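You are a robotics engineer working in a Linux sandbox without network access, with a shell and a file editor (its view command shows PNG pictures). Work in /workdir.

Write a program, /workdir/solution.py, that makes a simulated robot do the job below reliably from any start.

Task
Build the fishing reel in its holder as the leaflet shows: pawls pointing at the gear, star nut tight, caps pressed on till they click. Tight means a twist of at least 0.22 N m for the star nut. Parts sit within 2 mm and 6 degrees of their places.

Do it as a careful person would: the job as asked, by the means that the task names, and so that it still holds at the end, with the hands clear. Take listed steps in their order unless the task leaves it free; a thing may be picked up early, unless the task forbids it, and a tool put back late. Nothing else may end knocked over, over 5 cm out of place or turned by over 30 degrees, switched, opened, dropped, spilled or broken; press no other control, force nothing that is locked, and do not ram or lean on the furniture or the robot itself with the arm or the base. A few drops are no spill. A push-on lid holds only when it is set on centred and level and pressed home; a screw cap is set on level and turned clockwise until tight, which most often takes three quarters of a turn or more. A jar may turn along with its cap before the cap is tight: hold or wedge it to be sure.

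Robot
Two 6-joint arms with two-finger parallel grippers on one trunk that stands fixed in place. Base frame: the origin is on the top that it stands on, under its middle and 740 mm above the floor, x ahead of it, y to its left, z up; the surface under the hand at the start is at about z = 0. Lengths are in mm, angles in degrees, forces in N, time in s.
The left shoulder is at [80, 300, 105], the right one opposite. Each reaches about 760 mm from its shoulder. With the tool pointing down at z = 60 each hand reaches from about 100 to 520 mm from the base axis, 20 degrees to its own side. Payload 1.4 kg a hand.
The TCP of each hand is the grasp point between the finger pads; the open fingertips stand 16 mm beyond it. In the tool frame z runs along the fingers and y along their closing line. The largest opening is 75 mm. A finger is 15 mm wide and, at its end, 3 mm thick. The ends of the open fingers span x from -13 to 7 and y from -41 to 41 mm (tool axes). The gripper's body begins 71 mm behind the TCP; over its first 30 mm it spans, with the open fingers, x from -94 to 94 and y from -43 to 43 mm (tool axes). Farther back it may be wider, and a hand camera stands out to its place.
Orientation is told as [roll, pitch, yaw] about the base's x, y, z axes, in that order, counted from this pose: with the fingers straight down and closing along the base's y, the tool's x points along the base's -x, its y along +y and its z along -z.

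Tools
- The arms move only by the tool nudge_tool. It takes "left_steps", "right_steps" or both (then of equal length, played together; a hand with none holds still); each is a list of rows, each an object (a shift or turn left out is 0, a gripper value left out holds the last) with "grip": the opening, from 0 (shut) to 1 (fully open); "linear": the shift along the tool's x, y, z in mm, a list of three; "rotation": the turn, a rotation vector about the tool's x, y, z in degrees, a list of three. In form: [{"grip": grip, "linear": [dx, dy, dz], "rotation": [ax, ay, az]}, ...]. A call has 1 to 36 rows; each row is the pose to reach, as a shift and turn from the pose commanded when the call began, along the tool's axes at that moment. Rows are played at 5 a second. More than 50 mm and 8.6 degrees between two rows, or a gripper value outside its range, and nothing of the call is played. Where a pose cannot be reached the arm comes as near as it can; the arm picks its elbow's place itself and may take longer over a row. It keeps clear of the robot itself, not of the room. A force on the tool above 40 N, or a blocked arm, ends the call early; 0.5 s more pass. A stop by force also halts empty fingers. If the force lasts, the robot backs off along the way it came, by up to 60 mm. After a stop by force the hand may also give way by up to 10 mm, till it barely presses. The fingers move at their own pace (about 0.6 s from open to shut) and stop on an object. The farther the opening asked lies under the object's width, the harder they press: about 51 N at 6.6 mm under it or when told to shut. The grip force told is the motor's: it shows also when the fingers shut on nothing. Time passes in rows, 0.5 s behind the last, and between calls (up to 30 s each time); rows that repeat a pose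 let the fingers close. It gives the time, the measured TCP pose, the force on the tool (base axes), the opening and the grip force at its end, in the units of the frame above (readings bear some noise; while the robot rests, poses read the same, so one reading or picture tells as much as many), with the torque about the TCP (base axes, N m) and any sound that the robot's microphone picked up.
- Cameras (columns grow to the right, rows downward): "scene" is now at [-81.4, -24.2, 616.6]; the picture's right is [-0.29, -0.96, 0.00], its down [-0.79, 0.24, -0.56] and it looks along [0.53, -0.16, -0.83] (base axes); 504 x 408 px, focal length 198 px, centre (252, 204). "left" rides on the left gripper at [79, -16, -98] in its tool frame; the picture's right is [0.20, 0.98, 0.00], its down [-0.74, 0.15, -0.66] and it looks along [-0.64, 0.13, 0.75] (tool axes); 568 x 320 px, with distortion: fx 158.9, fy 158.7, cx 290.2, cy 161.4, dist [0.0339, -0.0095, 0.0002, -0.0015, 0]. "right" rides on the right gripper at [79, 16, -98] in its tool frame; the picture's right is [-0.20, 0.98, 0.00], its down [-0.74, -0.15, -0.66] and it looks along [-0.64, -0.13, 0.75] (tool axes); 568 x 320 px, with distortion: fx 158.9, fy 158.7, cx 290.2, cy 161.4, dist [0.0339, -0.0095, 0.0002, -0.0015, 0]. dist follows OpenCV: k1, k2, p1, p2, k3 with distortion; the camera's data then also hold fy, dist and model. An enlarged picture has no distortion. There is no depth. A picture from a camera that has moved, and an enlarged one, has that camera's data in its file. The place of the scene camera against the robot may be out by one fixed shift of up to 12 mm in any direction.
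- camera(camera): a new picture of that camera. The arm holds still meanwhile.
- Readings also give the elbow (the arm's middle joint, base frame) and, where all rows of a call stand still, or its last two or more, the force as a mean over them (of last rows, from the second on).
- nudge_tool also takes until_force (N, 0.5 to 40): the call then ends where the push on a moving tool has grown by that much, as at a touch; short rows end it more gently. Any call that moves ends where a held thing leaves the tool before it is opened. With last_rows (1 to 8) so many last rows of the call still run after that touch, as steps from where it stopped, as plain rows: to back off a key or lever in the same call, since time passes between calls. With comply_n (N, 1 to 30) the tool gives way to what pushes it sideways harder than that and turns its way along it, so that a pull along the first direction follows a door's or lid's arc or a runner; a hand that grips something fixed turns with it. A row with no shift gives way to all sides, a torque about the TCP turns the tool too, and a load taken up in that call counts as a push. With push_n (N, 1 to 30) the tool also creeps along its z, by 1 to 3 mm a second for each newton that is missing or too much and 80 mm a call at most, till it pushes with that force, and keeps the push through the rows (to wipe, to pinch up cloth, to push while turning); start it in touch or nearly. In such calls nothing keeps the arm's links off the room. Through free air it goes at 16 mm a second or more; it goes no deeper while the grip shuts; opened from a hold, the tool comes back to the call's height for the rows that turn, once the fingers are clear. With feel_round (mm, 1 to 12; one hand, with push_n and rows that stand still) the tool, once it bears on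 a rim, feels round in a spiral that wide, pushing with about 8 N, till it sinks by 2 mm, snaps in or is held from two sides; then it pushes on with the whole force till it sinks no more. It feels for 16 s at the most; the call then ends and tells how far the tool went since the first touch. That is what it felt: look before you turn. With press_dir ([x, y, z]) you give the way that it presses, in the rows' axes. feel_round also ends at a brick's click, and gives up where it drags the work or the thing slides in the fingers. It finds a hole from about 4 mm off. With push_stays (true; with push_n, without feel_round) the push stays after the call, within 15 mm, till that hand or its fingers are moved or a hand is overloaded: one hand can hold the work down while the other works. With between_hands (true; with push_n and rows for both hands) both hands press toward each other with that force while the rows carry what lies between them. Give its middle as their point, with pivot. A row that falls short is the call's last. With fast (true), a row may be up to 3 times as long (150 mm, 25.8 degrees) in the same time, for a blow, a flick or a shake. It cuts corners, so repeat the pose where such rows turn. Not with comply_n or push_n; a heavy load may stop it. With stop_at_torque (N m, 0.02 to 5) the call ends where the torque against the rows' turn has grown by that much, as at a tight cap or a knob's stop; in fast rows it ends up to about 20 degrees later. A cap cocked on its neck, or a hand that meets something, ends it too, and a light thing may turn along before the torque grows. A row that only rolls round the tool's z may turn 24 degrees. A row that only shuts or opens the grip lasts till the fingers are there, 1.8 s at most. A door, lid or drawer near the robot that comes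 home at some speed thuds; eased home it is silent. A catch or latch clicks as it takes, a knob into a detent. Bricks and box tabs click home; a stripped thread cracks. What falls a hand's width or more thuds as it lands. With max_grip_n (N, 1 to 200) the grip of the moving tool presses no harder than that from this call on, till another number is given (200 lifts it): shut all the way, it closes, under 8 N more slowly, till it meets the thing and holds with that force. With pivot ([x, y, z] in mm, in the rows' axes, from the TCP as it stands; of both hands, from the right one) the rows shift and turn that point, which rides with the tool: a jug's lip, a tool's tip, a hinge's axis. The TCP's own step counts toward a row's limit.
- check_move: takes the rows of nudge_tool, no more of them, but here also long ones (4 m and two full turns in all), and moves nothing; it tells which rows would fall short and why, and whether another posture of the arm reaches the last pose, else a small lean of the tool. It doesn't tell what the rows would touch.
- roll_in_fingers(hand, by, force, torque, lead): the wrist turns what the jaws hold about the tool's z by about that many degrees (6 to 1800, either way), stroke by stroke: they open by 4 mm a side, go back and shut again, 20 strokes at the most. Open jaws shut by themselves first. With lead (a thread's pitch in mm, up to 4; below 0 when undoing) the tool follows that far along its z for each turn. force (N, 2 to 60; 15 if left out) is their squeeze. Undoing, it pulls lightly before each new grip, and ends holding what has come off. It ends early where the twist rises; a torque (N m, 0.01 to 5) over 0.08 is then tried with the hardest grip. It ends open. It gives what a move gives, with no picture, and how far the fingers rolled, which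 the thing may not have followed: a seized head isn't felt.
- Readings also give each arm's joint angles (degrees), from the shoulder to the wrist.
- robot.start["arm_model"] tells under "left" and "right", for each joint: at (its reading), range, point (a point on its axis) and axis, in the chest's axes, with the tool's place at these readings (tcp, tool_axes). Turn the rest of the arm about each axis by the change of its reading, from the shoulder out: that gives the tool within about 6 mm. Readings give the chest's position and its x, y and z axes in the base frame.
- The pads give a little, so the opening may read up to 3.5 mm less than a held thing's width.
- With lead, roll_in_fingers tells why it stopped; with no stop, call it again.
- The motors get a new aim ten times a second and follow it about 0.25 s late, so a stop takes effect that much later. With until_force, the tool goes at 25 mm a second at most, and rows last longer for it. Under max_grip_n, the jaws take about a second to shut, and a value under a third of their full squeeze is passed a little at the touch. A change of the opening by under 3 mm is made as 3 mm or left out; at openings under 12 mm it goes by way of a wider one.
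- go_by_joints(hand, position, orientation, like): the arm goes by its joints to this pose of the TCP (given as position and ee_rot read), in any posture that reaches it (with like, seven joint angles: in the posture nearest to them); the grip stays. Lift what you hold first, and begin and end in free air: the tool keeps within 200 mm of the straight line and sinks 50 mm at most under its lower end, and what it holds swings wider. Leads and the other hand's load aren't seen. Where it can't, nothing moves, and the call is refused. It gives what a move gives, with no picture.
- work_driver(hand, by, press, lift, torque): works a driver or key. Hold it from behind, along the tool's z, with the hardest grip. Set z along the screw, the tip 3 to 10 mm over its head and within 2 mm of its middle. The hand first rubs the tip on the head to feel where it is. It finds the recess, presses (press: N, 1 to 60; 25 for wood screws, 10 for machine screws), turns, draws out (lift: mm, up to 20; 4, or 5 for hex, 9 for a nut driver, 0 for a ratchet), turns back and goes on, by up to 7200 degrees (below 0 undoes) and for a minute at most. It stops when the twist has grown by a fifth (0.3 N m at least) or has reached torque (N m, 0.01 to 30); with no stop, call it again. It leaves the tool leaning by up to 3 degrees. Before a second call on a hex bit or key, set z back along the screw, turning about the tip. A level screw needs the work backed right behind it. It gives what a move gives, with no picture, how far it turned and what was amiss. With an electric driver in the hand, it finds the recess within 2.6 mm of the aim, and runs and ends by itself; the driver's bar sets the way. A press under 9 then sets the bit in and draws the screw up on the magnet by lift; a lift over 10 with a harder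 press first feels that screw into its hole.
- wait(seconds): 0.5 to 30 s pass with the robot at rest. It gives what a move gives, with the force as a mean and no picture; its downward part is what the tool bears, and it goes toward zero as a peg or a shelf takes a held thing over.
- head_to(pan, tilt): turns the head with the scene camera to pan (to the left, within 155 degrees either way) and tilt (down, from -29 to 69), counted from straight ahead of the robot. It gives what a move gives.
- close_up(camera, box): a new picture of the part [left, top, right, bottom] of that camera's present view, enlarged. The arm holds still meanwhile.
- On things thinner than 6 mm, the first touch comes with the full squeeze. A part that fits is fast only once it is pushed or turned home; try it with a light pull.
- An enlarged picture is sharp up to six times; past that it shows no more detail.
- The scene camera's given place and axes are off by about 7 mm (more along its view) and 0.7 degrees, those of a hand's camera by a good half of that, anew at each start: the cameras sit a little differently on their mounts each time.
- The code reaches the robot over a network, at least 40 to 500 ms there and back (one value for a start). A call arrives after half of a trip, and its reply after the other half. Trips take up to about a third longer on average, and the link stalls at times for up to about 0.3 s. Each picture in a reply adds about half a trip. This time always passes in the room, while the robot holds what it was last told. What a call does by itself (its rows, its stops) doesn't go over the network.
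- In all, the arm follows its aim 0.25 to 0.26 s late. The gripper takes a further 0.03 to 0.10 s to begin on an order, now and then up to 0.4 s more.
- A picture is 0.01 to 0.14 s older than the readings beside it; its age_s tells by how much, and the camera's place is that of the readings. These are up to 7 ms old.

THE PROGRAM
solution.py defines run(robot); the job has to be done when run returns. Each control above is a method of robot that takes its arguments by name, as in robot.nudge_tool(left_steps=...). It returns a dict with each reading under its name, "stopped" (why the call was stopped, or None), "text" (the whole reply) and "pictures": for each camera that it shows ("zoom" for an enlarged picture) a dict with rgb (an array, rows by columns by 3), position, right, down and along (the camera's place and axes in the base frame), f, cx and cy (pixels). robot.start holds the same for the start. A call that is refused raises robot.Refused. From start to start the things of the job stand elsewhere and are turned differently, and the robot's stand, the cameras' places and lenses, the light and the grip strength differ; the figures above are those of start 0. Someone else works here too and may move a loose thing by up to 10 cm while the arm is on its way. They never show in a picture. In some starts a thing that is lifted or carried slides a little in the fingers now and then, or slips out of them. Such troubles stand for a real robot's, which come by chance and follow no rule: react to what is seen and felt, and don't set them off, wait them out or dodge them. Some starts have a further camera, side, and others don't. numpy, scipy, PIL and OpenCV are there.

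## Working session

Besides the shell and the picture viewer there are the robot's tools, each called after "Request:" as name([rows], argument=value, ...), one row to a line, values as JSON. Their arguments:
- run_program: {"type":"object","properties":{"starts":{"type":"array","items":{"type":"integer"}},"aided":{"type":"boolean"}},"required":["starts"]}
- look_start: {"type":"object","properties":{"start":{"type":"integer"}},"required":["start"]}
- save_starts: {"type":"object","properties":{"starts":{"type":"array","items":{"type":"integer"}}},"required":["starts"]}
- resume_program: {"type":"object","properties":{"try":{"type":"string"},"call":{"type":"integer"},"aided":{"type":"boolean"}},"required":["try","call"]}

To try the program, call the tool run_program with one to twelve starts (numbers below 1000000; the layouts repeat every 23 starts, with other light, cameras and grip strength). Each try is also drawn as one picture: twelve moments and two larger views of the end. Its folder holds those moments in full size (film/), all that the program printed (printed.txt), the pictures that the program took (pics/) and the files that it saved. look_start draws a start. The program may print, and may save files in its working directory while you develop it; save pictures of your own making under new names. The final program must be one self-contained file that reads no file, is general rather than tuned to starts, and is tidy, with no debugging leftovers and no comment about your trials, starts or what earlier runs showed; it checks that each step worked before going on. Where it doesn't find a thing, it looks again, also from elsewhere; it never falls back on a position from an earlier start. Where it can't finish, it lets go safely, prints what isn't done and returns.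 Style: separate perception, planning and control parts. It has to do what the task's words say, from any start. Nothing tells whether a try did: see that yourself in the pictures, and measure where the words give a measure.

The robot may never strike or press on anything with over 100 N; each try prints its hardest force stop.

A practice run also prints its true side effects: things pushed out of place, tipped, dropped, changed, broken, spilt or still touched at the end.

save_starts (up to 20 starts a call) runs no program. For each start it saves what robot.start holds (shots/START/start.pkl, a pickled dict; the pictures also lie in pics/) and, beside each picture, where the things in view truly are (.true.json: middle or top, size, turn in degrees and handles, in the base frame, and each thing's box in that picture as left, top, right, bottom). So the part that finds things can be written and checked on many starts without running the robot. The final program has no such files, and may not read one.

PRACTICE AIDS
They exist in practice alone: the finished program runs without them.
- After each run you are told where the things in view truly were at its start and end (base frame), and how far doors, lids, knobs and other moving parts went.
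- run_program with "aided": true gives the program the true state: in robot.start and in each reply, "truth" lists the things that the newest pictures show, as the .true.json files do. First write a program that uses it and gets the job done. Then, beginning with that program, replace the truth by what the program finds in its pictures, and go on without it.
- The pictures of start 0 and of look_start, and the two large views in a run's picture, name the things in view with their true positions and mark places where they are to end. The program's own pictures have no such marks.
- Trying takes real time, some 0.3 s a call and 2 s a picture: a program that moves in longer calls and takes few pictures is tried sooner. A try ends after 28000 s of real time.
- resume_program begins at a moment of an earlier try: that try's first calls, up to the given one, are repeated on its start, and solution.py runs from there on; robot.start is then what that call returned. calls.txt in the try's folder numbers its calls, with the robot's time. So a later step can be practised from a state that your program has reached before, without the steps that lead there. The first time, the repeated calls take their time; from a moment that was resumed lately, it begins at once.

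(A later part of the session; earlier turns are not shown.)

```bash
cd /workdir && cat src/70_job.py; cat exp/e12.py; cat dev/trace.py
```

```text
# ======================================================================================================
# Control: the steps of the job
# ======================================================================================================

PARKED = (100, 220, 205, 26)
WORST_PLAN = 9.0
FIRM_PUSH = 26.0


class Stuck(Exception):
    """The job can't go on."""


class Bench:
    """The robot at the table: looking, travelling, taking things up and setting them down."""

    def __init__(self, robot):
        self.robot = robot
        self.scene = Scene()
        self.arms = [Arm(robot, side) for side in SIDES]
        self.overhead = Camera(robot, "scene")
        self.has_head = "head pan, tilt" in robot.start

    def other(self, arm):
        return self.arms[1 - self.arms.index(arm)]

    def room(self, arm):
        return Room(self.scene, arm.posture, self.other(arm).posture)

    def station(self, arm, direction, reach, height, lean):
        direction *= arm.linkage.sign
        return arm.linkage.solve(Pose(flat(arm.linkage.base) + reach * heading(direction) + height * UP,
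                                      tool_axes(direction, lean)))[0]

    def go(self, arm, joints, opening=None):
        """Takes an arm to joint readings by a free way."""
        other = self.other(arm)
        if arm.load is None and other.load is None and not self.is_parked(other):
            self.park(other)
        load = (arm.load.kind.shape, arm.grasp.part) if arm.load else None
        path = self.room(arm).route(joints, max(arm.gap, opening or 0), load)
        if path is None:
            raise Trouble("no free way for the arm")
        arm.travel(path, opening, 30.0 if load else 42.0)

    def is_parked(self, arm):
        return np.abs(arm.posture.read - self.station(arm, *PARKED)).max() < 6

    def park(self, arm):
        path = self.room(arm).route(self.station(arm, *PARKED), arm.gap)
        if path is None:
            raise Trouble("no free way for the arm")
        arm.travel(path)

    def start(self):
        """Looks over the table with the arms as they stand and with the arms drawn aside."""
        calibrated = [arm.eye.calibrate() for arm in self.arms]
        self.survey()
        for arm, done in zip(self.arms, calibrated):
            if done:
                arm.eye.look_round(self.scene, flat(arm.tool.p) * [0.9, 0.7, 0], 250.0)
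            lifted = Pose(flat(arm.tool.p) + max(arm.tool.p[2], 180) * UP, rot_y(-20) @ arm.tool.R)
            arm.travel([arm.posture.nearest_joints(lifted)[0], self.station(arm, 0, 200, 205, 26)])
            arm.aim_known = False
            done = done or arm.eye.calibrate()
            arm.travel([self.station(arm, *PARKED)])
            if not (done or arm.eye.calibrate()):
                raise Stuck("the fingertips don't show in the hand's camera")
        self.survey()

    def survey(self):
        cells = CELLS[::3, ::3].reshape(-1, 3)
        cells = cells[within_reach(cells)]
        blockers = [(MAST, Pose())] + [blocker for arm in self.arms for blocker in arm.posture.blockers()]
        for pan in (-30, 30) if self.has_head else (0,):
            if self.has_head:
                self.robot.head_to(pan=pan, tilt=57)
                pose = camera_pose(self.robot.camera(camera="scene")["pictures"]["scene"])
                pictures = self.overhead.take(pose, cells[cells[:, 1] * np.sign(pan) > -200], 4.5)
            else:
                pictures = self.overhead.take(self.overhead.told, cells, 6.0)
            head = [] if self.has_head else [(HEAD, Pose())]
            self.scene.survey(View.stitched(pictures, camera_pose(pictures[0]), blockers + head))

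    def inspect(self, arm, point, reach=70.0):
        """Goes to look at a place from near by; returns the things that were seen there."""
        joints = viewpoint(self.room(arm), point, reach)
        if joints is None:
            raise Trouble("no place to look from")
        self.go(arm, joints, 50.0)
        return arm.eye.look_round(self.scene, flat(point), reach)

    def search(self, kind, near):
        """A loose thing of a kind. If none is known, the hands' cameras look over the table."""
        for _ in range(2):
            while not self.scene.loose(kind) and (point := self.scene.least_searched()) is not None:
                self.scene.searched |= np.linalg.norm(CELLS - point, axis=2) < 130
                try:
                    self.inspect(min(self.arms, key=lambda arm: abs(arm.linkage.reach_to(point) - 350)), point, 170.0)
                except Trouble:
                    pass
            if self.scene.loose(kind):
                return self.scene.loose(kind)[0]
            self.scene.searched[:] = False
        raise Stuck(f"no {kind.name} is to be seen")

    def confirm(self, arm, thing):
        """Goes to look at a thing from near by, and returns it as it is found there."""
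        seen = self.inspect(arm, thing.middle, 70.0 + thing.kind.shape.radius / 2)
        seen = [other for other in self.scene.loose(thing.kind) if other in seen]
        if not seen:
            self.scene.things = [other for other in self.scene.things if other is not thing]
            self.scene.searched &= np.linalg.norm(CELLS - thing.pose.p, axis=2) > 130
            raise Trouble(f"the {thing.kind.name} isn't where it was")
        return min(seen, key=lambda other: norm(other.pose.p - thing.pose.p))

    def sight(self, arm, thing, zoom=4.0, **options):
        """Finds a known thing again from where the hand is."""
        view = arm.eye.view(thing.middle + min(thing.kind.shape.radius + 6, 60) * round_directions(8), zoom)
        others = [other.placed for other in self.scene.near(thing.pose.p, 100, [thing]) if other.kind is not LEAFLET]
        others += [(arm.load.kind.shape, arm.load.pose)] if arm.load else []
        return view and arm.eye.follow(view, thing, others, **options)

    def pick(self, arm, thing, grasp):
        """Takes a thing up and finds how it sits in the fingers."""
        hold, shape = grasp.hold, thing.kind.shape
        zoom = 4.5 if shape.radius < 30 else 2.5
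        above = min(shape.height - hold.height, 30.0) + 10
        self.go(arm, arm.posture.nearest_joints((thing.pose @ grasp.part.inverse()).raised(above))[0], grasp.opening)
        for height, lower, play in ((above, above - 6, 3.0), (above - 6, 4.0, 1.0)):
            if not self.sight(arm, thing, zoom, play=play):
                raise Trouble(f"the {thing.kind.name} isn't where it was")
            target = thing.pose @ grasp.part.inverse()
            arm.settle(target.raised(height), within=grasp.spare / 2, tries=2)
            arm.slide(target.raised(lower))
        touched = hold.floor is not None and arm.touch_down(target.raised(hold.floor - hold.height))
        if touched:
            arm.posture.felt(lowest_point(hand_shape(round(arm.gap)), arm.tool), thing.pose.p[2] + hold.floor)
        if not touched or hold.height > hold.floor:
            arm.settle(target, within=1.0, tries=2)
        else:
            arm.relax()
        arm.close(hold.force)
        if not -4.5 < arm.gap - hold.width < 2.5:
            arm.open(grasp.opening)
            arm.slide(arm.tool.raised(above))
            raise Trouble(f"the fingers missed the {thing.kind.name}")
        part = arm.tool.inverse() @ thing.pose
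        part = part.turned(turn_onto(part.axis, part.axis * [1, 0, 1]), part((0, 0, hold.height + 4)))
        grasp.part = part.shifted([0, -part((0, 0, hold.height + 4))[1], 0])
        arm.load, arm.grasp, thing.state = thing, grasp, HELD
        arm.slide(arm.tool.raised(12))
        self.check_load(arm, (1.5, 0.4, 0.4 if touched else 0.9), (0.7, 0.7, 5))

    def check_load(self, arm, shift=(0.3, 0.15, 0.15), turn=(0.3, 0.3, 1.0), view=None):
        """Looks how the load sits in the fingers now."""
        kind, grasp = arm.load.kind, arm.grasp
        if arm.gap < grasp.hold.width - 5:
            self.forget_load(arm)
            raise Trouble(f"the {kind.name} slipped out of the fingers")
        view = view or self.grip_view(arm)
        others = [(other.kind.shape, arm.tool.inverse() @ other.pose) for other in self.scene.near(arm.tool.p, 50)]
        fit = arm.eye.held(view, kind, grasp.part, shift, turn, others)
        grasp.part = fit.pose
        arm.load.pose = arm.tool @ fit.pose

    def grip_view(self, arm):
        shape = arm.load.kind.shape
        return arm.eye.view(arm.tool([(0, 0, FINGERTIP)]), 4.0 if shape.radius < 30 else 2.0)

    def forget_load(self, arm):
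        self.scene.things.remove(arm.load)
        arm.load = arm.grasp = None

    def set_down(self, arm, place, turns=None):
        """Sets the load down on the table."""
        setting = settings_of(self.room(arm), arm.load.kind, arm.grasp, place, 10, 0, turns=turns)
        if setting is None:
            raise Trouble(f"the {arm.load.kind.name} can't be set down")
        place = place @ Pose(R=rot_z(setting.turn))
        self.go(arm, arm.posture.nearest_joints(place.raised(18) @ arm.grasp.part.inverse())[0])
        self.check_load(arm)
        tool = place @ arm.grasp.part.inverse()
        arm.slide(tool.raised(6))
        arm.touch_down(tool.raised(3), 12.0)
        arm.relax()
        thing = arm.load
        self.let_go(arm, LOOSE, thing.kind.shape.height)
        thing.pose, thing.unsure = Pose(flat(thing.pose.p), thing.pose.R), 3.0

    def let_go(self, arm, state, clear_of):
        """Opens the fingers and draws the hand straight up till its fingertips are above some height."""
        thing, opening = arm.load, arm.grasp.hold.width + 7
        thing.pose, thing.state = thing.pose.levelled(), state
        arm.load = None
        arm.open(opening)
        arm.slide(arm.tool.raised(max(clear_of + 6 - arm.tool((0, 0, FINGERTIP))[2], 5)), 12.0)
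        arm.grasp = None


class Builder(Bench):
    """Fits the parts one after the other."""

    def seat_pose(self, seat):
        return self.scene.one(seat.base).pose @ seat.pose

    def best_plan(self, thing, seat):
        """The arm that can best bring a thing to a seat, with cost and grasp; or None."""
        plans = [(plan_move(self.room(arm), thing, self.seat_pose(seat), seat.rise, seat.drop), arm) for arm in self.arms]
        plans = [(arm, *plan) for plan, arm in plans if plan and plan[0] < WORST_PLAN]
        return min(plans, key=lambda plan: plan[1], default=None)

    def fetch(self, seat):
        """Gets a part for a seat into a hand that can fit it."""
        for _ in range(6):
            thing = self.search(seat.kind, self.seat_pose(seat).p)
            plan = self.best_plan(thing, seat)
            arm = plan[0] if plan else min(self.arms, key=lambda arm: arm.linkage.reach_to(thing.pose.p))
            thing = self.confirm(arm, thing)
            plan = self.best_plan(thing, seat)
            if plan and plan[0] is arm:
                self.pick(arm, thing, plan[2])
                return arm
            if not plan:
                self.bring_nearer(arm, thing, seat)
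        raise Trouble(f"the {seat.kind.name} can't be brought to its place")

    def bring_nearer(self, arm, thing, seat):
        """Sets a thing down where, and turned so that, an arm can bring it to its seat."""
        room = self.room(arm)
        for spot in free_spots(self.scene, thing, [other.linkage for other in self.arms], self.seat_pose(seat).p)[:6]:
            turns = [turn for turn in thing.kind.yaws(45) if self.best_plan(Thing(thing.kind, Pose(spot, rot_z(turn))), seat)]
            plan = turns and plan_move(room, thing, Pose(spot), 10, 0, LONG_LEANS, with_twins(thing.kind, turns))
            if plan:
                self.pick(arm, thing, plan[1])
                return self.set_down(arm, Pose(spot), with_twins(thing.kind, turns))
        raise Stuck(f"the {thing.kind.name} can't be taken")

    def sight_seat(self, arm, seat, but=None):
        """Looks at the load, the holder and the thing that carries the seat."""
        holder, base = self.scene.one(HOLDER), self.scene.one(seat.base)
        near = arm.eye.view(arm.tool([(0, 0, FINGERTIP)]), 4.0 if seat.kind.shape.radius < 30 else 2.0)
        wide = arm.eye.view([holder.middle], 1.8)
        if arm.load:
            self.check_load(arm, view=near)
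            for view in (near, wide):
                view.blockers.append((arm.load.kind.shape, arm.grasp.part))
        fitted = [thing for thing in self.scene.things if thing.state == FITTED]
        found = arm.eye.follow(wide, holder, [thing.placed for thing in fitted], 0.25, holder.unsure / 2, 0.5)
        holder.unsure = 0.4
        if base is not holder:
            others = [thing.placed for thing in fitted if thing is not base]
            found = arm.eye.follow(wide, base, others, 0.2, 0.7, 2.0) or found
            found = arm.eye.follow(near, base, others, 0.2, 0.7, 1.0) or found
        if not found:
            raise Trouble(f"the {base.kind.name} doesn't show")

    def insert(self, arm, seat):
        """Brings the load over its seat, lines it up by sight and lowers it."""
        kind = arm.load.kind
        way = bearing_of(-arm.grasp.part.inverse().R[:, 0])
        setting = settings_of(self.room(arm), kind, arm.grasp, self.seat_pose(seat), seat.rise, seat.drop)
        if setting is None:
            raise Stuck(f"the {kind.name} can't be brought to its place")

        def tool(height):
            return (self.seat_pose(seat) @ Pose(R=rot_z(setting.turn))).raised(height) @ arm.grasp.part.inverse()

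        over = HOLDER_TOP + SPINDLE_TOP - self.seat_pose(seat).p[2] if seat.base is not HOLDER else seat.rise
        self.go(arm, arm.posture.nearest_joints(tool(over + 15))[0])
        if over > seat.rise:
            self.sight_seat(arm, seat)
            arm.settle(tool(over + 8), within=2.5, tries=1)
            arm.slide(tool(seat.rise + 12), 15.0)
        for attempt in range(4):
            for height in (7, 2.5) if attempt == 0 else (2.5,):
                self.sight_seat(arm, seat)
                arm.slide(tool(seat.rise + height))
            self.sight_seat(arm, seat)
            arm.settle(tool(seat.rise + 2), arm.grasp.part.p)
            depth = max(seat.rise - 7, setting.short - 1)
            arm.slide(tool(depth), 3.0, free=False)
            if kind is NUT or self.height_over(arm, seat) < seat.rise - 3.5:
                break
            arm.slide(tool(seat.rise + 4), free=False)
        else:
            raise Stuck(f"the {kind.name} won't go on")
        if kind is NUT:
            return self.screw_on(arm, seat)
        lowered = arm.lower(tool(setting.short))
        if not lowered or not setting.short:
            arm.press(tool(setting.short), FIRM_PUSH if seat.firm or not lowered else 3.0, 0.0 if setting.short else 3.0)
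            arm.relax()
        thing = arm.load
        self.let_go(arm, FITTED, self.seat_pose(seat).p[2] + max(seat.rise, kind.shape.height + setting.short))
        thing.pose, thing.unsure = self.seat_pose(seat) @ Pose(R=rot_z(setting.turn)), 1.0
        self.measure(arm, seat, thing)
        if seat.firm and setting.short:
            self.press_home(arm, seat, thing)
            self.measure(arm, seat, thing)

    def press_home(self, arm, seat, thing):
        """Presses on a part from above with the fingertips."""
        clear = max(seat.rise - seat.kind.shape.height, seat.drop) + 8
        tool = plan_press(self.room(arm), seat.kind, thing.pose, clear)
        if tool is None:
            raise Stuck(f"the {seat.kind.name} can't be pressed home")
        self.go(arm, arm.posture.nearest_joints(tool.raised(clear))[0], PRESSING_GAPS[seat.kind])
        self.sight_seat(arm, seat)
        arm.settle(tool.raised(clear - 4), within=0.8)
        arm.lower(tool)
        arm.press(tool, FIRM_PUSH)
        arm.relax()
        arm.slide(tool.raised(clear), 12.0)

    def measure(self, arm, seat, thing):
        """Looks how a part sits; returns its pose in its seat's frame, or None if it doesn't show there."""
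        self.sight_seat(arm, seat, thing)
        place, shape = self.seat_pose(seat) @ Pose(R=rot_z(wrap(thing.pose.yaw - self.seat_pose(seat).yaw))), thing.kind.shape
        view = arm.eye.view([place.p + shape.height * UP], 4.5 if shape.radius < 30 else 2.0).moved(arm.tool)
        others = [other.placed for other in self.scene.things if other.state == FITTED and other is not thing]
        heights = np.arange(-2, seat.rise + 3, 2.0)
        view = view.around(np.concatenate([place.raised(z)(shape.corners) for z in heights[[0, -1]]]), 5, 5.0)
        doubt = Doubt(spread((0.6, 0.6, 2), (1, 1, 6)))
        fits = [refine([view], shape, place.raised(z), place.raised(z), doubt, others, (4.0, 2.0, 1.2), 4.0) for z in heights]
        best = max(fits, key=lambda fit: fit.score * math.sqrt(fit.count))
        self.last = view, best, fits
        return place.inverse() @ best.pose if best.score > 0.3 else None

    def height_over(self, arm, seat):
        return arm.load.pose.p[2] - self.seat_pose(seat).p[2]

    def screw_on(self, arm, seat):
        raise Stuck("nut")

    def fit(self, seat):
        for _ in range(4):
            try:
                return self.insert(self.fetch(seat), seat)
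            except Trouble as trouble:
                print("again:", trouble)
                if any(arm.load for arm in self.arms):
                    raise Stuck(str(trouble))
        raise Stuck(f"the {seat.kind.name} isn't fitted")


def run(robot):
    builder = Builder(robot)
    try:
        builder.start()
        for seat in SEATS:
            builder.fit(seat)
    except Stuck as stuck:
        print("not done:", stuck)
def _snap(arm,tag):
    v=arm.eye.view(arm.tool([(0,0,16)]),4.0);return _shot(tag,v,[],gap=arm.gap,tool=(arm.tool.p,arm.tool.R))
def _torque(arm):
    q=arm.posture.read;J=arm.linkage.twist(q,arm.linkage.tool(q)((0,0,12)));J[:3]=np.degrees(J[:3])/1000
    return np.linalg.solve(J.T,JOINT_STIFFNESS*np.radians(arm.ahead-arm.trail.mean(0)))
def _screw(s,arm,seat):
    nut=arm.load;hold=HOLDS[NUT][0];axis=s.seat_pose(seat).p
    def at(yaw,z,g): return Pose([axis[0],axis[1],z],rot_z(yaw))@g.part.inverse()
    def span(yaw,z,g):
        room=s.room(arm);a=0
        while a<=200 and room.effort(at(yaw-a,z,g),3)<math.inf: a+=5
        return a-5
    def arc(y0,y1,z,g,push=0.,**k):
        n=max(1,math.ceil(abs(y1-y0)/7));arm.follow([arm.posture.nearest_joints(at(y,z,g))[0] for y in np.linspace(y0,y1,n+1)[1:]],push=push,**k)
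    total=0;tight=False
    for stroke in range(45):
        g=arm.grasp;yaw=nut.pose.yaw;rng=span(yaw,nut.pose.p[2],g);T('STROKE',stroke,'range',rng,'z',nut.pose.p[2],'total',total)
        arm.slide(at(yaw,nut.pose.p[2]-1,g),free=False,push=5.);a=0;base=None
        while a<rng:
            near=nut.pose.p[2]<axis[2]+3.0;d=min(rng-a,2. if tight else 6. if near else 45. if stroke<2 else 100.)
            arc(yaw-a,yaw-a-d,nut.pose.p[2]-.3,g,5.);a+=d;w=_torque(arm);tz=arm.reply[arm.side+'_ft_torque'][2]
            T('  turn',a,'hand',wrap(yaw-nut.pose.yaw),'z',nut.pose.p[2],'xy',(nut.pose.p-axis)[:2],'tilt',nut.pose.tilt,'F',w[:3],'tq',-w[5],'ft',tz,'gap',arm.gap)
            if -w[5]>.16 and near: tight=True
            if tight: _snap(arm,'t')
            if -w[5]>1.6 or 'crack' in arm.reply['text']: 
                arm.relax();arm.load=None;arm.open(62);_snap(arm,'end');raise Stuck('done')
        total+=a;_snap(arm,'stroke');arm.relax();pose=nut.pose;arm.load=None;arm.open(62);z=pose.p[2];y=pose.yaw
        opts=[Grasp(hold,w,0) for w in hold.ways];g2=max(opts,key=lambda g:span(y,z,g))
        h0=bearing_of(-arm.tool.R[:,0]);h1=y+g2.way;back=(h1-h0)%360;g0=Grasp(hold,0,0)
        arm.slide(at(h0,z+1,g0));arc(h0,h0+back,z+1,g0)
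        nut.state=FITTED;nut.pose=Pose([axis[0],axis[1],z],rot_z(y))
        m=s.measure(arm,Seat(NUT,PLATE,0,0,z-18,z-18+3),nut);axis=s.seat_pose(seat).p
        if m: z+=m.p[2];y+=m.yaw
        nut.pose=Pose([axis[0],axis[1],z],rot_z(y));arm.settle(at(y,z,g2),within=.7,tries=2);arm.close(200.)
        g2.part=arm.tool.inverse()@nut.pose;g2.part=g2.part.shifted([0,-g2.part.p[1],0]);arm.load,arm.grasp,nut.state=nut,g2,HELD
    raise Stuck('nut')
Builder.screw_on=_screw
def _hook(b,k,st):
    try:
        for seat in SEATS[k:]: b.fit(seat)
    except Stuck as e: print('not done:',e)
# ---- dev tracing ----
import pickle,time,os,traceback
np.set_printoptions(precision=1,suppress=True,linewidth=200)
_T=open('trace.txt','w');_N=[0];_B=[None];_RT=[0]
def T(*a): _T.write(f'{_RT[0]:6.1f} '+' '.join(f'{x:.2f}' if isinstance(x,float) else str(x) for x in a)+'\n');_T.flush()
def _pack(v): return dict(png=cv2.imencode('.jpg',v.rgb[:,:,::-1],[1,96,cv2.IMWRITE_JPEG_SAMPLING_FACTOR,cv2.IMWRITE_JPEG_SAMPLING_FACTOR_444])[1],filled=cv2.imencode('.png',v.filled.astype('u1'))[1],f=v.f,centre=v.centre,pose=(v.pose.p,v.pose.R))
def _shot(tag,view,items,**kw):
    _N[0]+=1;os.makedirs('dbg',exist_ok=True)
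    e=_pack(view);e.update(tag=tag,t=_RT[0],items=[(k.name,p.p,p.R) for k,p in items],**kw);pickle.dump(e,open(f'dbg/{_N[0]:04d}.pkl','wb'));return f'#{_N[0]}'
def _things(sc): return [(t.kind.name,t.pose.p,t.pose.R,t.state,t.merit) for t in sc.things]
def _wrap(cls,name):
    def deco(f):
        old=getattr(cls,name);setattr(cls,name,lambda *a,**k:f(old,*a,**k));return f
    return deco
@_wrap(Posture,'note')
def _(old,s,r): _RT[0]=r['t'];old(s,r)
@_wrap(Arm,'note')
def _(old,s,r):
    old(s,r);x=r['text']
    for l in x.split('\n'):
        if not(l.startswith(('left_','right_','chest','head ','t:','left joints allow','right joints allow')) or not l.strip()): T('  TEXT',l[:260])
    if r['stopped']: T('  STOPPED',r['stopped'])
@_wrap(HandEye,'follow')
def _(old,s,view,thing,others=(),*a,**k):
    t0=s.posture.tool;p0=thing.pose;L=[];g=globals();lo=g['locate']
    g['locate']=lambda *a,**k:(L.append(lo(*a,**k)),L[-1])[1]
    try: f=old(s,view,thing,others,*a,**k)
    finally: g['locate']=lo
    t1=s.posture.tool
    n=_shot('follow',view,[(thing.kind,t0.inverse()@L[0].pose)],gap=s.posture.gap,tool=(t1.p,t1.R),read=s.posture.read,side=s.posture.linkage.side,things=_things(_B[0].scene))
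    T('  follow',n,thing.kind.name,'ok' if f else 'FAIL',L[0].score,int(L[0].count),'tool',t1.p-t0.p,rotation_vector(t1.R@t0.R.T),'thing',(thing.pose.p-p0.p)[:2],round(wrap(thing.pose.yaw-p0.yaw),1));return f
@_wrap(HandEye,'held')
def _(old,s,view,kind,exp,*a):
    f=old(s,view,kind,exp,*a);n=_shot('held',view,[(kind,f.pose)],gap=s.posture.gap)
    T('  held',n,kind.name,f.score,'gap',s.posture.gap,'d',f.pose.p-exp.p,rotation_vector(f.pose.R@exp.R.T));return f
@_wrap(HandEye,'calibrate')
def _(old,s): r=old(s);T('calib',r,s.mount.p);return r
@_wrap(HandEye,'look_round')
def _(old,s,sc,*a,**k):
    V=[];ov=s.view;s.view=lambda *a:(V.append(ov(*a)),V[-1])[1]
    try: r=old(s,sc,*a,**k)
    finally: del s.view
    t=s.posture.tool;n=V[0] and _shot('round',V[0],[(x.kind,t.inverse()@x.pose) for x in r],gap=s.posture.gap,tool=(t.p,t.R))
    T(' round',n,[f'{x.kind.name} {x.merit:.2f} {x.pose.p[:2]}' for x in r],'err',s.posture.errors);return r
@_wrap(Scene,'survey')
def _(old,s,v):
    t=time.process_time();old(s,v);n=_shot('survey',v,[],qs={a.side:a.posture.read for a in _B[0].arms});T('survey',n,time.process_time()-t,len(s.things))
@_wrap(Bench,'survey')
def _(old,s): old(s);T('scene',[f'{x.kind.name[:9]} {x.merit:.2f} {x.pose.p[:2].astype(int)}' for x in s.scene.things])
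@_wrap(Bench,'__init__')
def _(old,s,r): _B[0]=s;old(s,r)
@_wrap(Bench,'pick')
def _(old,s,arm,t,g): T('PICK',arm.side,t.kind.name,t.pose.p,'r',int(arm.linkage.reach_to(t.pose.p)),'way',int(wrap(g.way+t.pose.yaw-arm.linkage.direction_to(t.pose.p))),'lean',g.lean,'spare',g.spare);return old(s,arm,t,g)
@_wrap(Builder,'best_plan')
def _(old,s,t,seat):
    r=old(s,t,seat)
    if t in s.scene.things: T(' plan',t.kind.name,r and (r[0].side,round(r[1],1),r[2].lean))
    return r
@_wrap(Bench,'set_down')
def _(old,s,arm,p,*a): T('SET_DOWN',arm.side,p.p);return old(s,arm,p,*a)
@_wrap(Arm,'slide')
def _(old,s,tool,*a,**k):
    d=tool.p-s.tool.p;r=old(s,tool,*a,**k);P=(0,0,16)
    T('   slide',d,'miss',s.tool(P)-tool(P),round(s.tool.turn_to(tool),1),'F',np.array(s.reply[s.side+'_force']),*(['load z',s.load.pose.p[2]] if s.load else ['tip z',lowest_point(hand_shape(20),s.tool)[2]]),*(['push',s.push] if s.push else []));return r
@_wrap(Arm,'travel')
def _(old,s,st,*a,**k): T(' travel',s.side,[s.posture.tool_at(q).p.astype(int).tolist() for q in st]);return old(s,st,*a,**k)
@_wrap(Builder,'measure')
def _(old,s,arm,seat,thing):
    r=old(s,arm,seat,thing);v,b,fits=s.last;n=_shot('measure',v,[(thing.kind,b.pose)])
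    T(' MEASURE',n,thing.kind.name,b.score,int(b.count),r and (r.p,round(r.yaw,1),round(r.tilt,1)),'rival',max([f.score for f in fits if abs(f.pose.p[2]-b.pose.p[2])>2 and f.count>.3*b.count]+[0.]));return r
@_wrap(Posture,'felt')
def _(old,s,p,h): T('  felt',p[2]-h);old(s,p,h)
@_wrap(Arm,'close')
def _(old,s,f): old(s,f);T('  closed',s.gap,s.reply[s.side+'_finger_force'])
@_wrap(Builder,'fit')
def _(old,s,seat):
    pickle.dump(_state(s),open(f'state{SEATS.index(seat)}.pkl','wb'))
    T('==== FIT',SEATS.index(seat),seat.kind.name,'call',s.robot.n,'cpu',int(time.process_time()));return old(s,seat)
def _state(s):
    return dict(things=[(t.kind.name,t.pose.p,t.pose.R,t.state,{k.name:v for k,v in t.merits.items()},t.unsure) for t in s.scene.things],maps=(s.scene.bare,s.scene.foreign,s.scene.searched),n=s.robot.n,
      arms=[(a.aim,a.trail,a.posture.errors,a.posture.covariance,a.eye.mount.p,a.eye.mount.R,a.posture.first_covariance) for a in s.arms])
_TR={}
def _truth(tr):
    for t in (tr['things'] if isinstance(tr,dict) else tr):
        key=t['name'];v=(tuple(t.get('centre',t.get('top',()))),t.get('yaw'),*(['tilt',t['tilt']] if t.get('tilt') else []))
        if key not in _TR: _TR[key]=[];_TR.setdefault('first',T('TRUTH0',t) or 1)
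        if v not in _TR[key]:
            if _RT[0]>0: T('      TRUTH',key,*v)
            _TR[key].append(v)
class _Robot:
    def __init__(s,r): s._r=r;s.n=0;s.start=r.start;s.Refused=r.Refused
    def __getattr__(s,k):
        f=getattr(s._r,k)
        def g(**kw):
            s.n+=1;r=f(**kw)
            if r.get('truth'): _truth(r['truth'])
            return r
        return g
_print=print
def print(*a): T('PRINT',*a);_print(f'{_RT[0]:.0f}',*a)
_run=run
_RESUME=None
def _resume(robot,k,st):
    r=robot.wait(seconds=0.5);r['pictures']={n:robot.camera(camera=n)['pictures'][n] for n in('scene','left','right')}
    robot.start=r;robot.n+=st['n'];b=Builder(robot);K={k.name:k for k in globals().values() if isinstance(k,Kind)}
    for nm,p,R,state,m,u in st['things']:
        t=Thing(K[nm],Pose(p,R),{K[a]:v for a,v in m.items()},u);t.state=state;b.scene.things.append(t)
    b.scene.bare,b.scene.foreign,b.scene.searched=st['maps'];b.scene.map_clutter()
    for a,x in zip(b.arms,st['arms']):
        a.aim,a.trail,a.posture.errors,a.posture.covariance=x[:4];a.eye.mount=Pose(*x[4:6]);a.posture.first_covariance=x[6]
    _hook(b,k,st)
def _hook(b,k,st):
    try:
        for seat in SEATS[k:]: b.fit(seat)
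    except Stuck as e: print('not done:',e)
def run(robot):
    try: _resume(_Robot(robot),*_RESUME) if _RESUME else _run(_Robot(robot))
    except Exception: print(traceback.format_exc()[-900:])
    T('END cpu',time.process_time())
```

```bash
cd /workdir && cat src/30_vision.py src/35_cameras.py
```

```text
# ======================================================================================================
# Perception: pictures, and fitting shapes to the edges in them
# ======================================================================================================

EDGE_BINS = 8


class View:
    """A picture without distortion, with its camera. The camera's pose may be told in any frame.

    The blockers are shapes with poses that stand in the way, such as the fingers.
    """

    def __init__(self, rgb, f, centre, pose, blockers=(), filled=None):
        self.rgb, self.f, self.centre, self.pose = rgb, f, np.array(centre, float), pose
        self.size = np.array(rgb.shape[1::-1])
        self.blockers = list(blockers)
        self.filled = np.ones(rgb.shape[:2], bool) if filled is None else filled
        self._tones = self._grain = self._edge_maps = None

    @staticmethod
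    def stitched(pictures, pose, blockers=()):
        """One view from enlarged pictures that were taken from one place, with their exposures made alike."""
        f = float(np.median([picture["f"] for picture in pictures]))
        tiles = [(p["rgb"], f / p["f"], (0.5 - np.array([p["cx"], p["cy"]])) * f / p["f"]) for p in pictures]
        starts = np.array([start for _, _, start in tiles])
        ends = np.array([start + (np.array(rgb.shape[1::-1]) - 1) * stretch for rgb, stretch, start in tiles])
        centre = -starts.min(0)
        width, height = np.floor(ends.max(0) + centre + 1e-6).astype(int) + 1
        whole, filled = np.zeros((height, width, 3), np.float32), np.zeros((height, width), bool)
        for (rgb, stretch, start), end in zip(tiles, ends):
            low, high = np.ceil(start + centre - 1e-6).astype(int), np.floor(end + centre + 1e-6).astype(int) + 1
            move = np.hstack([stretch * np.eye(2), (start + centre - low)[:, None]])
            tile = cv2.warpAffine(rgb, move, tuple(map(int, high - low)), flags=cv2.INTER_CUBIC,
                                  borderMode=cv2.BORDER_REPLICATE).astype(np.float32)
            area = np.s_[low[1]:high[1], low[0]:high[0]]
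            shared = filled[area] & (tile.max(2) < 240) & (tile.max(2) > 25)
            if shared.sum() > 100:
                tile *= np.clip(np.median(whole[area][shared].sum(1) / tile[shared].sum(1)), 0.7, 1.4)
            whole[area] = np.where(filled[area][..., None], whole[area], tile)
            filled[area] = True
        return View(np.clip(whole + 0.5, 0, 255).astype(np.uint8), f, centre, pose, blockers, filled)

    def around(self, points, margin, finest=None):
        """The part of the view that shows some points with a margin (mm), at most so many pixels to the mm."""
        pixels, scale = self.project(points), self.scale(np.mean(points, 0))
        low = np.clip(pixels.min(0) - margin * scale - 8, 0, self.size - 16).astype(int)
        high = np.clip(pixels.max(0) + margin * scale + 8, low + 16, self.size).astype(int)
        area = np.s_[low[1]:high[1], low[0]:high[0]]
        part = View(self.rgb[area], self.f, self.centre - low, self.pose, self.blockers, self.filled[area])
        return part.shrunk(finest / scale) if finest and finest < 0.8 * scale else part

    def shrunk(self, factor):
        rgb, filled = (cv2.resize(a, None, fx=factor, fy=factor, interpolation=cv2.INTER_AREA)
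                       for a in (self.rgb, self.filled.astype(np.float32)))
        return View(rgb, self.f * factor, (self.centre + 0.5) * factor - 0.5, self.pose, self.blockers, filled > 0.99)

    def seen_from(self, pose):
        """The same picture, with another idea of where its camera was."""
        view = copy.copy(self)
        view.pose = pose
        return view

    def moved(self, by):
        """The same view, told in another frame."""
        view = copy.copy(self)
        view.pose, view.blockers = by @ self.pose, [(shape, by @ pose) for shape, pose in self.blockers]
        return view

    def sample(self, image, pixels):
        at = np.clip(np.round(pixels), 0, self.size - 1).astype(int)
        return image[at[..., 1], at[..., 0]]

    def project(self, points):
        local = (np.asarray(points, float) - self.pose.p) @ self.pose.R
        return self.f * local[..., :2] / np.maximum(local[..., 2:], 1.0) + self.centre

    def rays(self, pixels):
        plane = (np.asarray(pixels, float) - self.centre) / self.f
        return unit(np.concatenate([plane, np.ones(plane.shape[:-1] + (1,))], -1)) @ self.pose.R.T

    def on_plane(self, pixels, z):
        rays = self.rays(pixels)
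        return self.pose.p + rays * (z - self.pose.p[2]) / np.minimum(rays[..., 2:], -1e-3)

    def scale(self, point):
        """Pixels to the millimetre at a point."""
        return self.f / max(float((point - self.pose.p) @ self.pose.R[:, 2]), 1.0)

    def contains(self, pixels, margin=0):
        return np.all((pixels >= margin) & (pixels <= self.size - 1 - margin), -1) & self.sample(self.filled, pixels)

    @property
    def tones(self):
        """The picture with its dark tones spread, so that edges count alike in light and shade."""
        if self._tones is None:
            self._tones = cv2.GaussianBlur(np.sqrt(self.rgb.astype(np.float32) + 12) * 16, (0, 0), 0.7)
        return self._tones

    @property
    def grain(self):
        if self._grain is None:
            steps = np.linalg.norm(self.tones[::3, 2::3] - self.tones[::3, :-2:3], axis=2)[self.filled[::3, 2::3]]
            self._grain = float(np.median(steps)) / 2 if steps.size else 1.0
        return self._grain

    @property
    def edge_maps(self):
        """For each edge direction, how clearly an edge of that direction runs through each pixel."""
        if self._edge_maps is None:
            smooth = cv2.GaussianBlur(self.tones, (0, 0), 0.8)
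            gx, gy = (cv2.Sobel(smooth, cv2.CV_32F, dx, 1 - dx, scale=0.125) for dx in (1, 0))
            xx, xy, yy = (gx * gx).sum(2), (gx * gy).sum(2), (gy * gy).sum(2)
            strength = (xx + yy) / (xx + yy + (2.5 + self.grain) ** 2)
            across = 0.5 * np.arctan2(2 * xy, xx - yy)
            self._edge_maps = [(strength * np.cos(across - k * math.pi / EDGE_BINS) ** 8).astype(np.float32)
                               for k in range(EDGE_BINS)]
        return self._edge_maps

    def outline(self, shape, pose, spacing=5.0, others=()):
        """The edges of a shape that this view shows: points, pixels, normals in the picture, weights."""
        scale = self.scale(pose.p + pose.axis * shape.height / 2)
        eye = pose.inverse()(self.pose.p)
        points, tangents, weights = shape.edges(eye, spacing / scale)
        placed = pose(points)
        keep = np.flatnonzero(self.contains(self.project(placed), 3))
        keep = keep[~shape.hides(points[keep], eye)]
        for other, other_pose in list(others) + self.blockers:
            back = other_pose.inverse()
            keep = keep[~other.hides(back(placed[keep]), back(self.pose.p))]
        placed = placed[keep]
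        pixels = self.project(placed)
        along = (self.project(placed + 0.05 * tangents[keep] @ pose.R.T) - pixels) / (0.05 * scale)
        seen_length = np.minimum(np.linalg.norm(along, axis=1), 1.0)
        return placed, pixels, unit(along)[:, ::-1] * [1, -1], weights[keep] * seen_length

    def edge_peaks(self, pixels, normals, reach, count=4):
        """Along each normal, where the clearest edges lie and how clear they are (0 to 1)."""
        steps = np.arange(-reach - 2, reach + 2.01, 0.5)
        line = pixels[:, None] + steps[:, None] * normals[:, None]
        sideways = normals[:, None, ::-1] * [1, -1]
        profiles = [cv2.remap(self.tones, (line + k * sideways).astype(np.float32), None, cv2.INTER_LINEAR,
                              borderMode=cv2.BORDER_REPLICATE) for k in (-2, -1, 0, 1, 2)]
        profile = np.mean(profiles, 0)
        slope = np.linalg.norm(profile[:, 4:] - profile[:, :-4], axis=2) / 2
        crosswise = np.linalg.norm(profiles[4] - profiles[0], axis=2)[:, 3:-3] / 4
        before, here, after = slope[:, :-2], slope[:, 1:-1], slope[:, 2:]
        floor = 1.5 + 0.8 * self.grain
        clear = here ** 2 / (here ** 2 + floor ** 2 + (2 * crosswise) ** 2) * here / (here + 0.5 * floor)
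        clear = np.where((here > before) & (here >= after), clear, 0)
        place = steps[3:-3] + 0.25 * (before - after) / np.minimum(before - 2 * here + after, -1e-6)
        best = np.argsort(-clear, 1)[:, :count]
        clear = np.take_along_axis(clear, best, 1)
        return np.where(clear > 0, np.take_along_axis(place, best, 1), 0), clear


def camera_pose(picture):
    u, _, v = np.linalg.svd(np.array([picture["right"], picture["down"], picture["along"]], float).T)
    return Pose(picture["position"], u @ v)


def match_edges(offsets, clear, moved, width):
    """For each outline point the edge that suits it best: how far off it is, and how well it suits."""
    miss = offsets - moved[:, None]
    suits = clear * np.exp(-0.5 * (miss / width) ** 2)
    best = suits.argmax(1)[:, None]
    return np.take_along_axis(miss, best, 1)[:, 0], np.take_along_axis(suits, best, 1)[:, 0]


def spread(shift, turn, axes=None):
    """The covariance of a pose that may be off by these shifts and turns along the given axes."""
    sizes = np.concatenate([np.broadcast_to(shift, 3), np.broadcast_to(turn, 3)]).astype(float)
    frame = np.kron(np.eye(2), np.eye(3) if axes is None else axes)
    return frame @ np.diag(sizes ** 2) @ frame.T


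class Doubt:
    """How far a pose may be off what is expected; its turns are about the given point of its own frame."""

    def __init__(self, covariance, about=(0, 0, 0)):
        self.information, self.about = np.linalg.inv(covariance), np.array(about, float)


class Fit:
    def __init__(self, pose, score, count, information=None):
        self.pose, self.score, self.count, self.information = pose, score, count, information


def refine(views, shape, pose, expected, doubt, others=(), widths=(3.0, 1.6, 1.0), spacing=5.0):
    """Moves a pose till the shape's outline lies on the edges in the views."""
    score, total, information = 0.0, 0.0, doubt.information
    for width in widths:
        pivot = pose(doubt.about)
        rows, offsets, clear, weights = [], [], [], []
        for view in views:
            points, pixels, normals, weight = view.outline(shape, pose, spacing, others)
            if len(points) < 4:
                continue
            shift = np.stack([((view.project(points + 0.01 * e) - pixels) * normals).sum(1) / 0.01
                              for e in np.eye(3)], 1)
            rows.append(np.hstack([shift, np.radians(np.cross(points - pivot, shift))]))
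            found = view.edge_peaks(pixels, normals, math.ceil(2.5 * width + 1))
            offsets.append(found[0])
            clear.append(found[1])
            weights.append(weight)
        if not rows:
            return Fit(pose, 0.0, 0.0, doubt.information)
        rows, offsets, clear, weights = map(np.concatenate, (rows, offsets, clear, weights))
        off = np.concatenate([pivot - expected(doubt.about), rotation_vector(pose.R @ expected.R.T)])
        trust = min(1.0, 25.0 / weights.sum()) / (0.5 * width) ** 2
        step = np.zeros(6)
        for _ in range(8):
            miss, suits = match_edges(offsets, clear, rows @ step, width)
            weighted = rows.T * (weights * suits * trust)
            information = weighted @ rows + doubt.information
            step += np.linalg.solve(information, weighted @ miss - doubt.information @ (off + step))
        total = float(weights.sum())
        score = float(weights @ match_edges(offsets, clear, rows @ step, width)[1]) / total
        pose = pose.turned(rotation(step[3:]), pivot).shifted(step[:3])
    return Fit(pose, score, total, information)


def slide_search(view, shape, poses, reach, others=(), keep=3, slack=2.0, in_plane=True):
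    """Slides each pose's outline over the picture, by up to reach mm, and returns the best places."""
    scale = view.scale(poses[0].p)
    stride = max(1, int(slack))
    span = int(reach * scale / stride) + 1
    pad = span * stride
    maps = [cv2.copyMakeBorder(cv2.GaussianBlur(m, (0, 0), slack * 0.6), pad, pad, pad, pad,
                               cv2.BORDER_CONSTANT, value=0.05) for m in view.edge_maps]
    spacing = max(4.0, shape.radius * scale / 10)
    found = []
    for pose in poses:
        _, pixels, normals, weights = view.outline(shape, pose, spacing, others)
        if len(pixels) < 6:
            continue
        bins = np.round(np.arctan2(normals[:, 1], normals[:, 0]) / math.pi * EDGE_BINS).astype(int) % EDGE_BINS
        votes = np.zeros((2 * span + 1, 2 * span + 1), np.float32)
        for (u, v), k, weight in zip(np.round(pixels).astype(int), bins, weights):
            votes += np.float32(weight) * maps[k][v:v + 2 * pad + 1:stride, u:u + 2 * pad + 1:stride]
        votes /= weights.sum()
        tops = np.argwhere(votes == cv2.dilate(votes, np.ones((5, 5), np.uint8)))
        middle = pose.p + pose.axis * shape.height / 2
        for row, column in sorted(tops, key=lambda t: -votes[t[0], t[1]])[:keep]:
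            ray = view.rays(view.project(middle) + (np.array([column, row]) - span) * stride)
            normal = pose.axis if in_plane else -unit(middle - view.pose.p)
            depth = (middle - view.pose.p) @ normal / min(ray @ normal, -1e-3)
            found.append((float(votes[row, column]), pose.shifted(view.pose.p + depth * ray - middle)))
    found.sort(key=lambda item: -item[0])
    return [pose for _, pose in found[:keep]]


# ======================================================================================================
# Perception: taking pictures
# ======================================================================================================


class Camera:
    """Takes enlarged pictures of wanted places and joins them into one view."""

    def __init__(self, robot, name):
        self.robot, self.name = robot, name
        picture = robot.start["pictures"][name]
        self.f, self.centre = float(picture["f"]), np.array([picture["cx"], picture["cy"]], float)
        self.size = np.array(picture["rgb"].shape[1::-1], float)
        self.bend = picture.get("dist", (0.0, 0.0))[:2]
        self.told = camera_pose(picture)

    def pixels(self, pose, points):
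        """Where points lie in the plain picture; those out of sight are left out."""
        local = pose.inverse()(np.atleast_2d(points))
        plane = local[:, :2] / np.maximum(local[:, 2:], 1e-3)
        spread = np.minimum((plane ** 2).sum(1, keepdims=True), 4.0)
        pixels = self.f * plane * (1 + self.bend[0] * spread + self.bend[1] * spread ** 2) + self.centre
        return pixels[(local[:, 2] > 1) & np.all((pixels > 0) & (pixels < self.size), 1)]

    def boxes(self, pixels, zoom):
        """Boxes of one enlargement that together cover some pixels."""
        tile = self.size / zoom
        low, high = pixels.min(0), pixels.max(0)
        counts = np.maximum(np.ceil((high - low - 0.07 * tile) / (0.93 * tile)), 1).astype(int)
        first = (low + high - tile - (counts - 1) * 0.93 * tile) / 2
        boxes = []
        for index in itertools.product(range(counts[0]), range(counts[1])):
            corner = np.clip(first + 0.93 * tile * index, 0, self.size - tile)
            if np.all((pixels >= corner) & (pixels <= corner + tile), 1).any():
                boxes.append([float(v) for v in (*corner, *(corner + tile))])
        return boxes

    def take(self, pose, points, zoom):
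        """Enlarged pictures that show the points, from a camera that is at about this pose."""
        pixels = self.pixels(pose, points)
        boxes = self.boxes(pixels, zoom) if len(pixels) else []
        return [self.robot.close_up(camera=self.name, box=box)["pictures"]["zoom"] for box in boxes]
```

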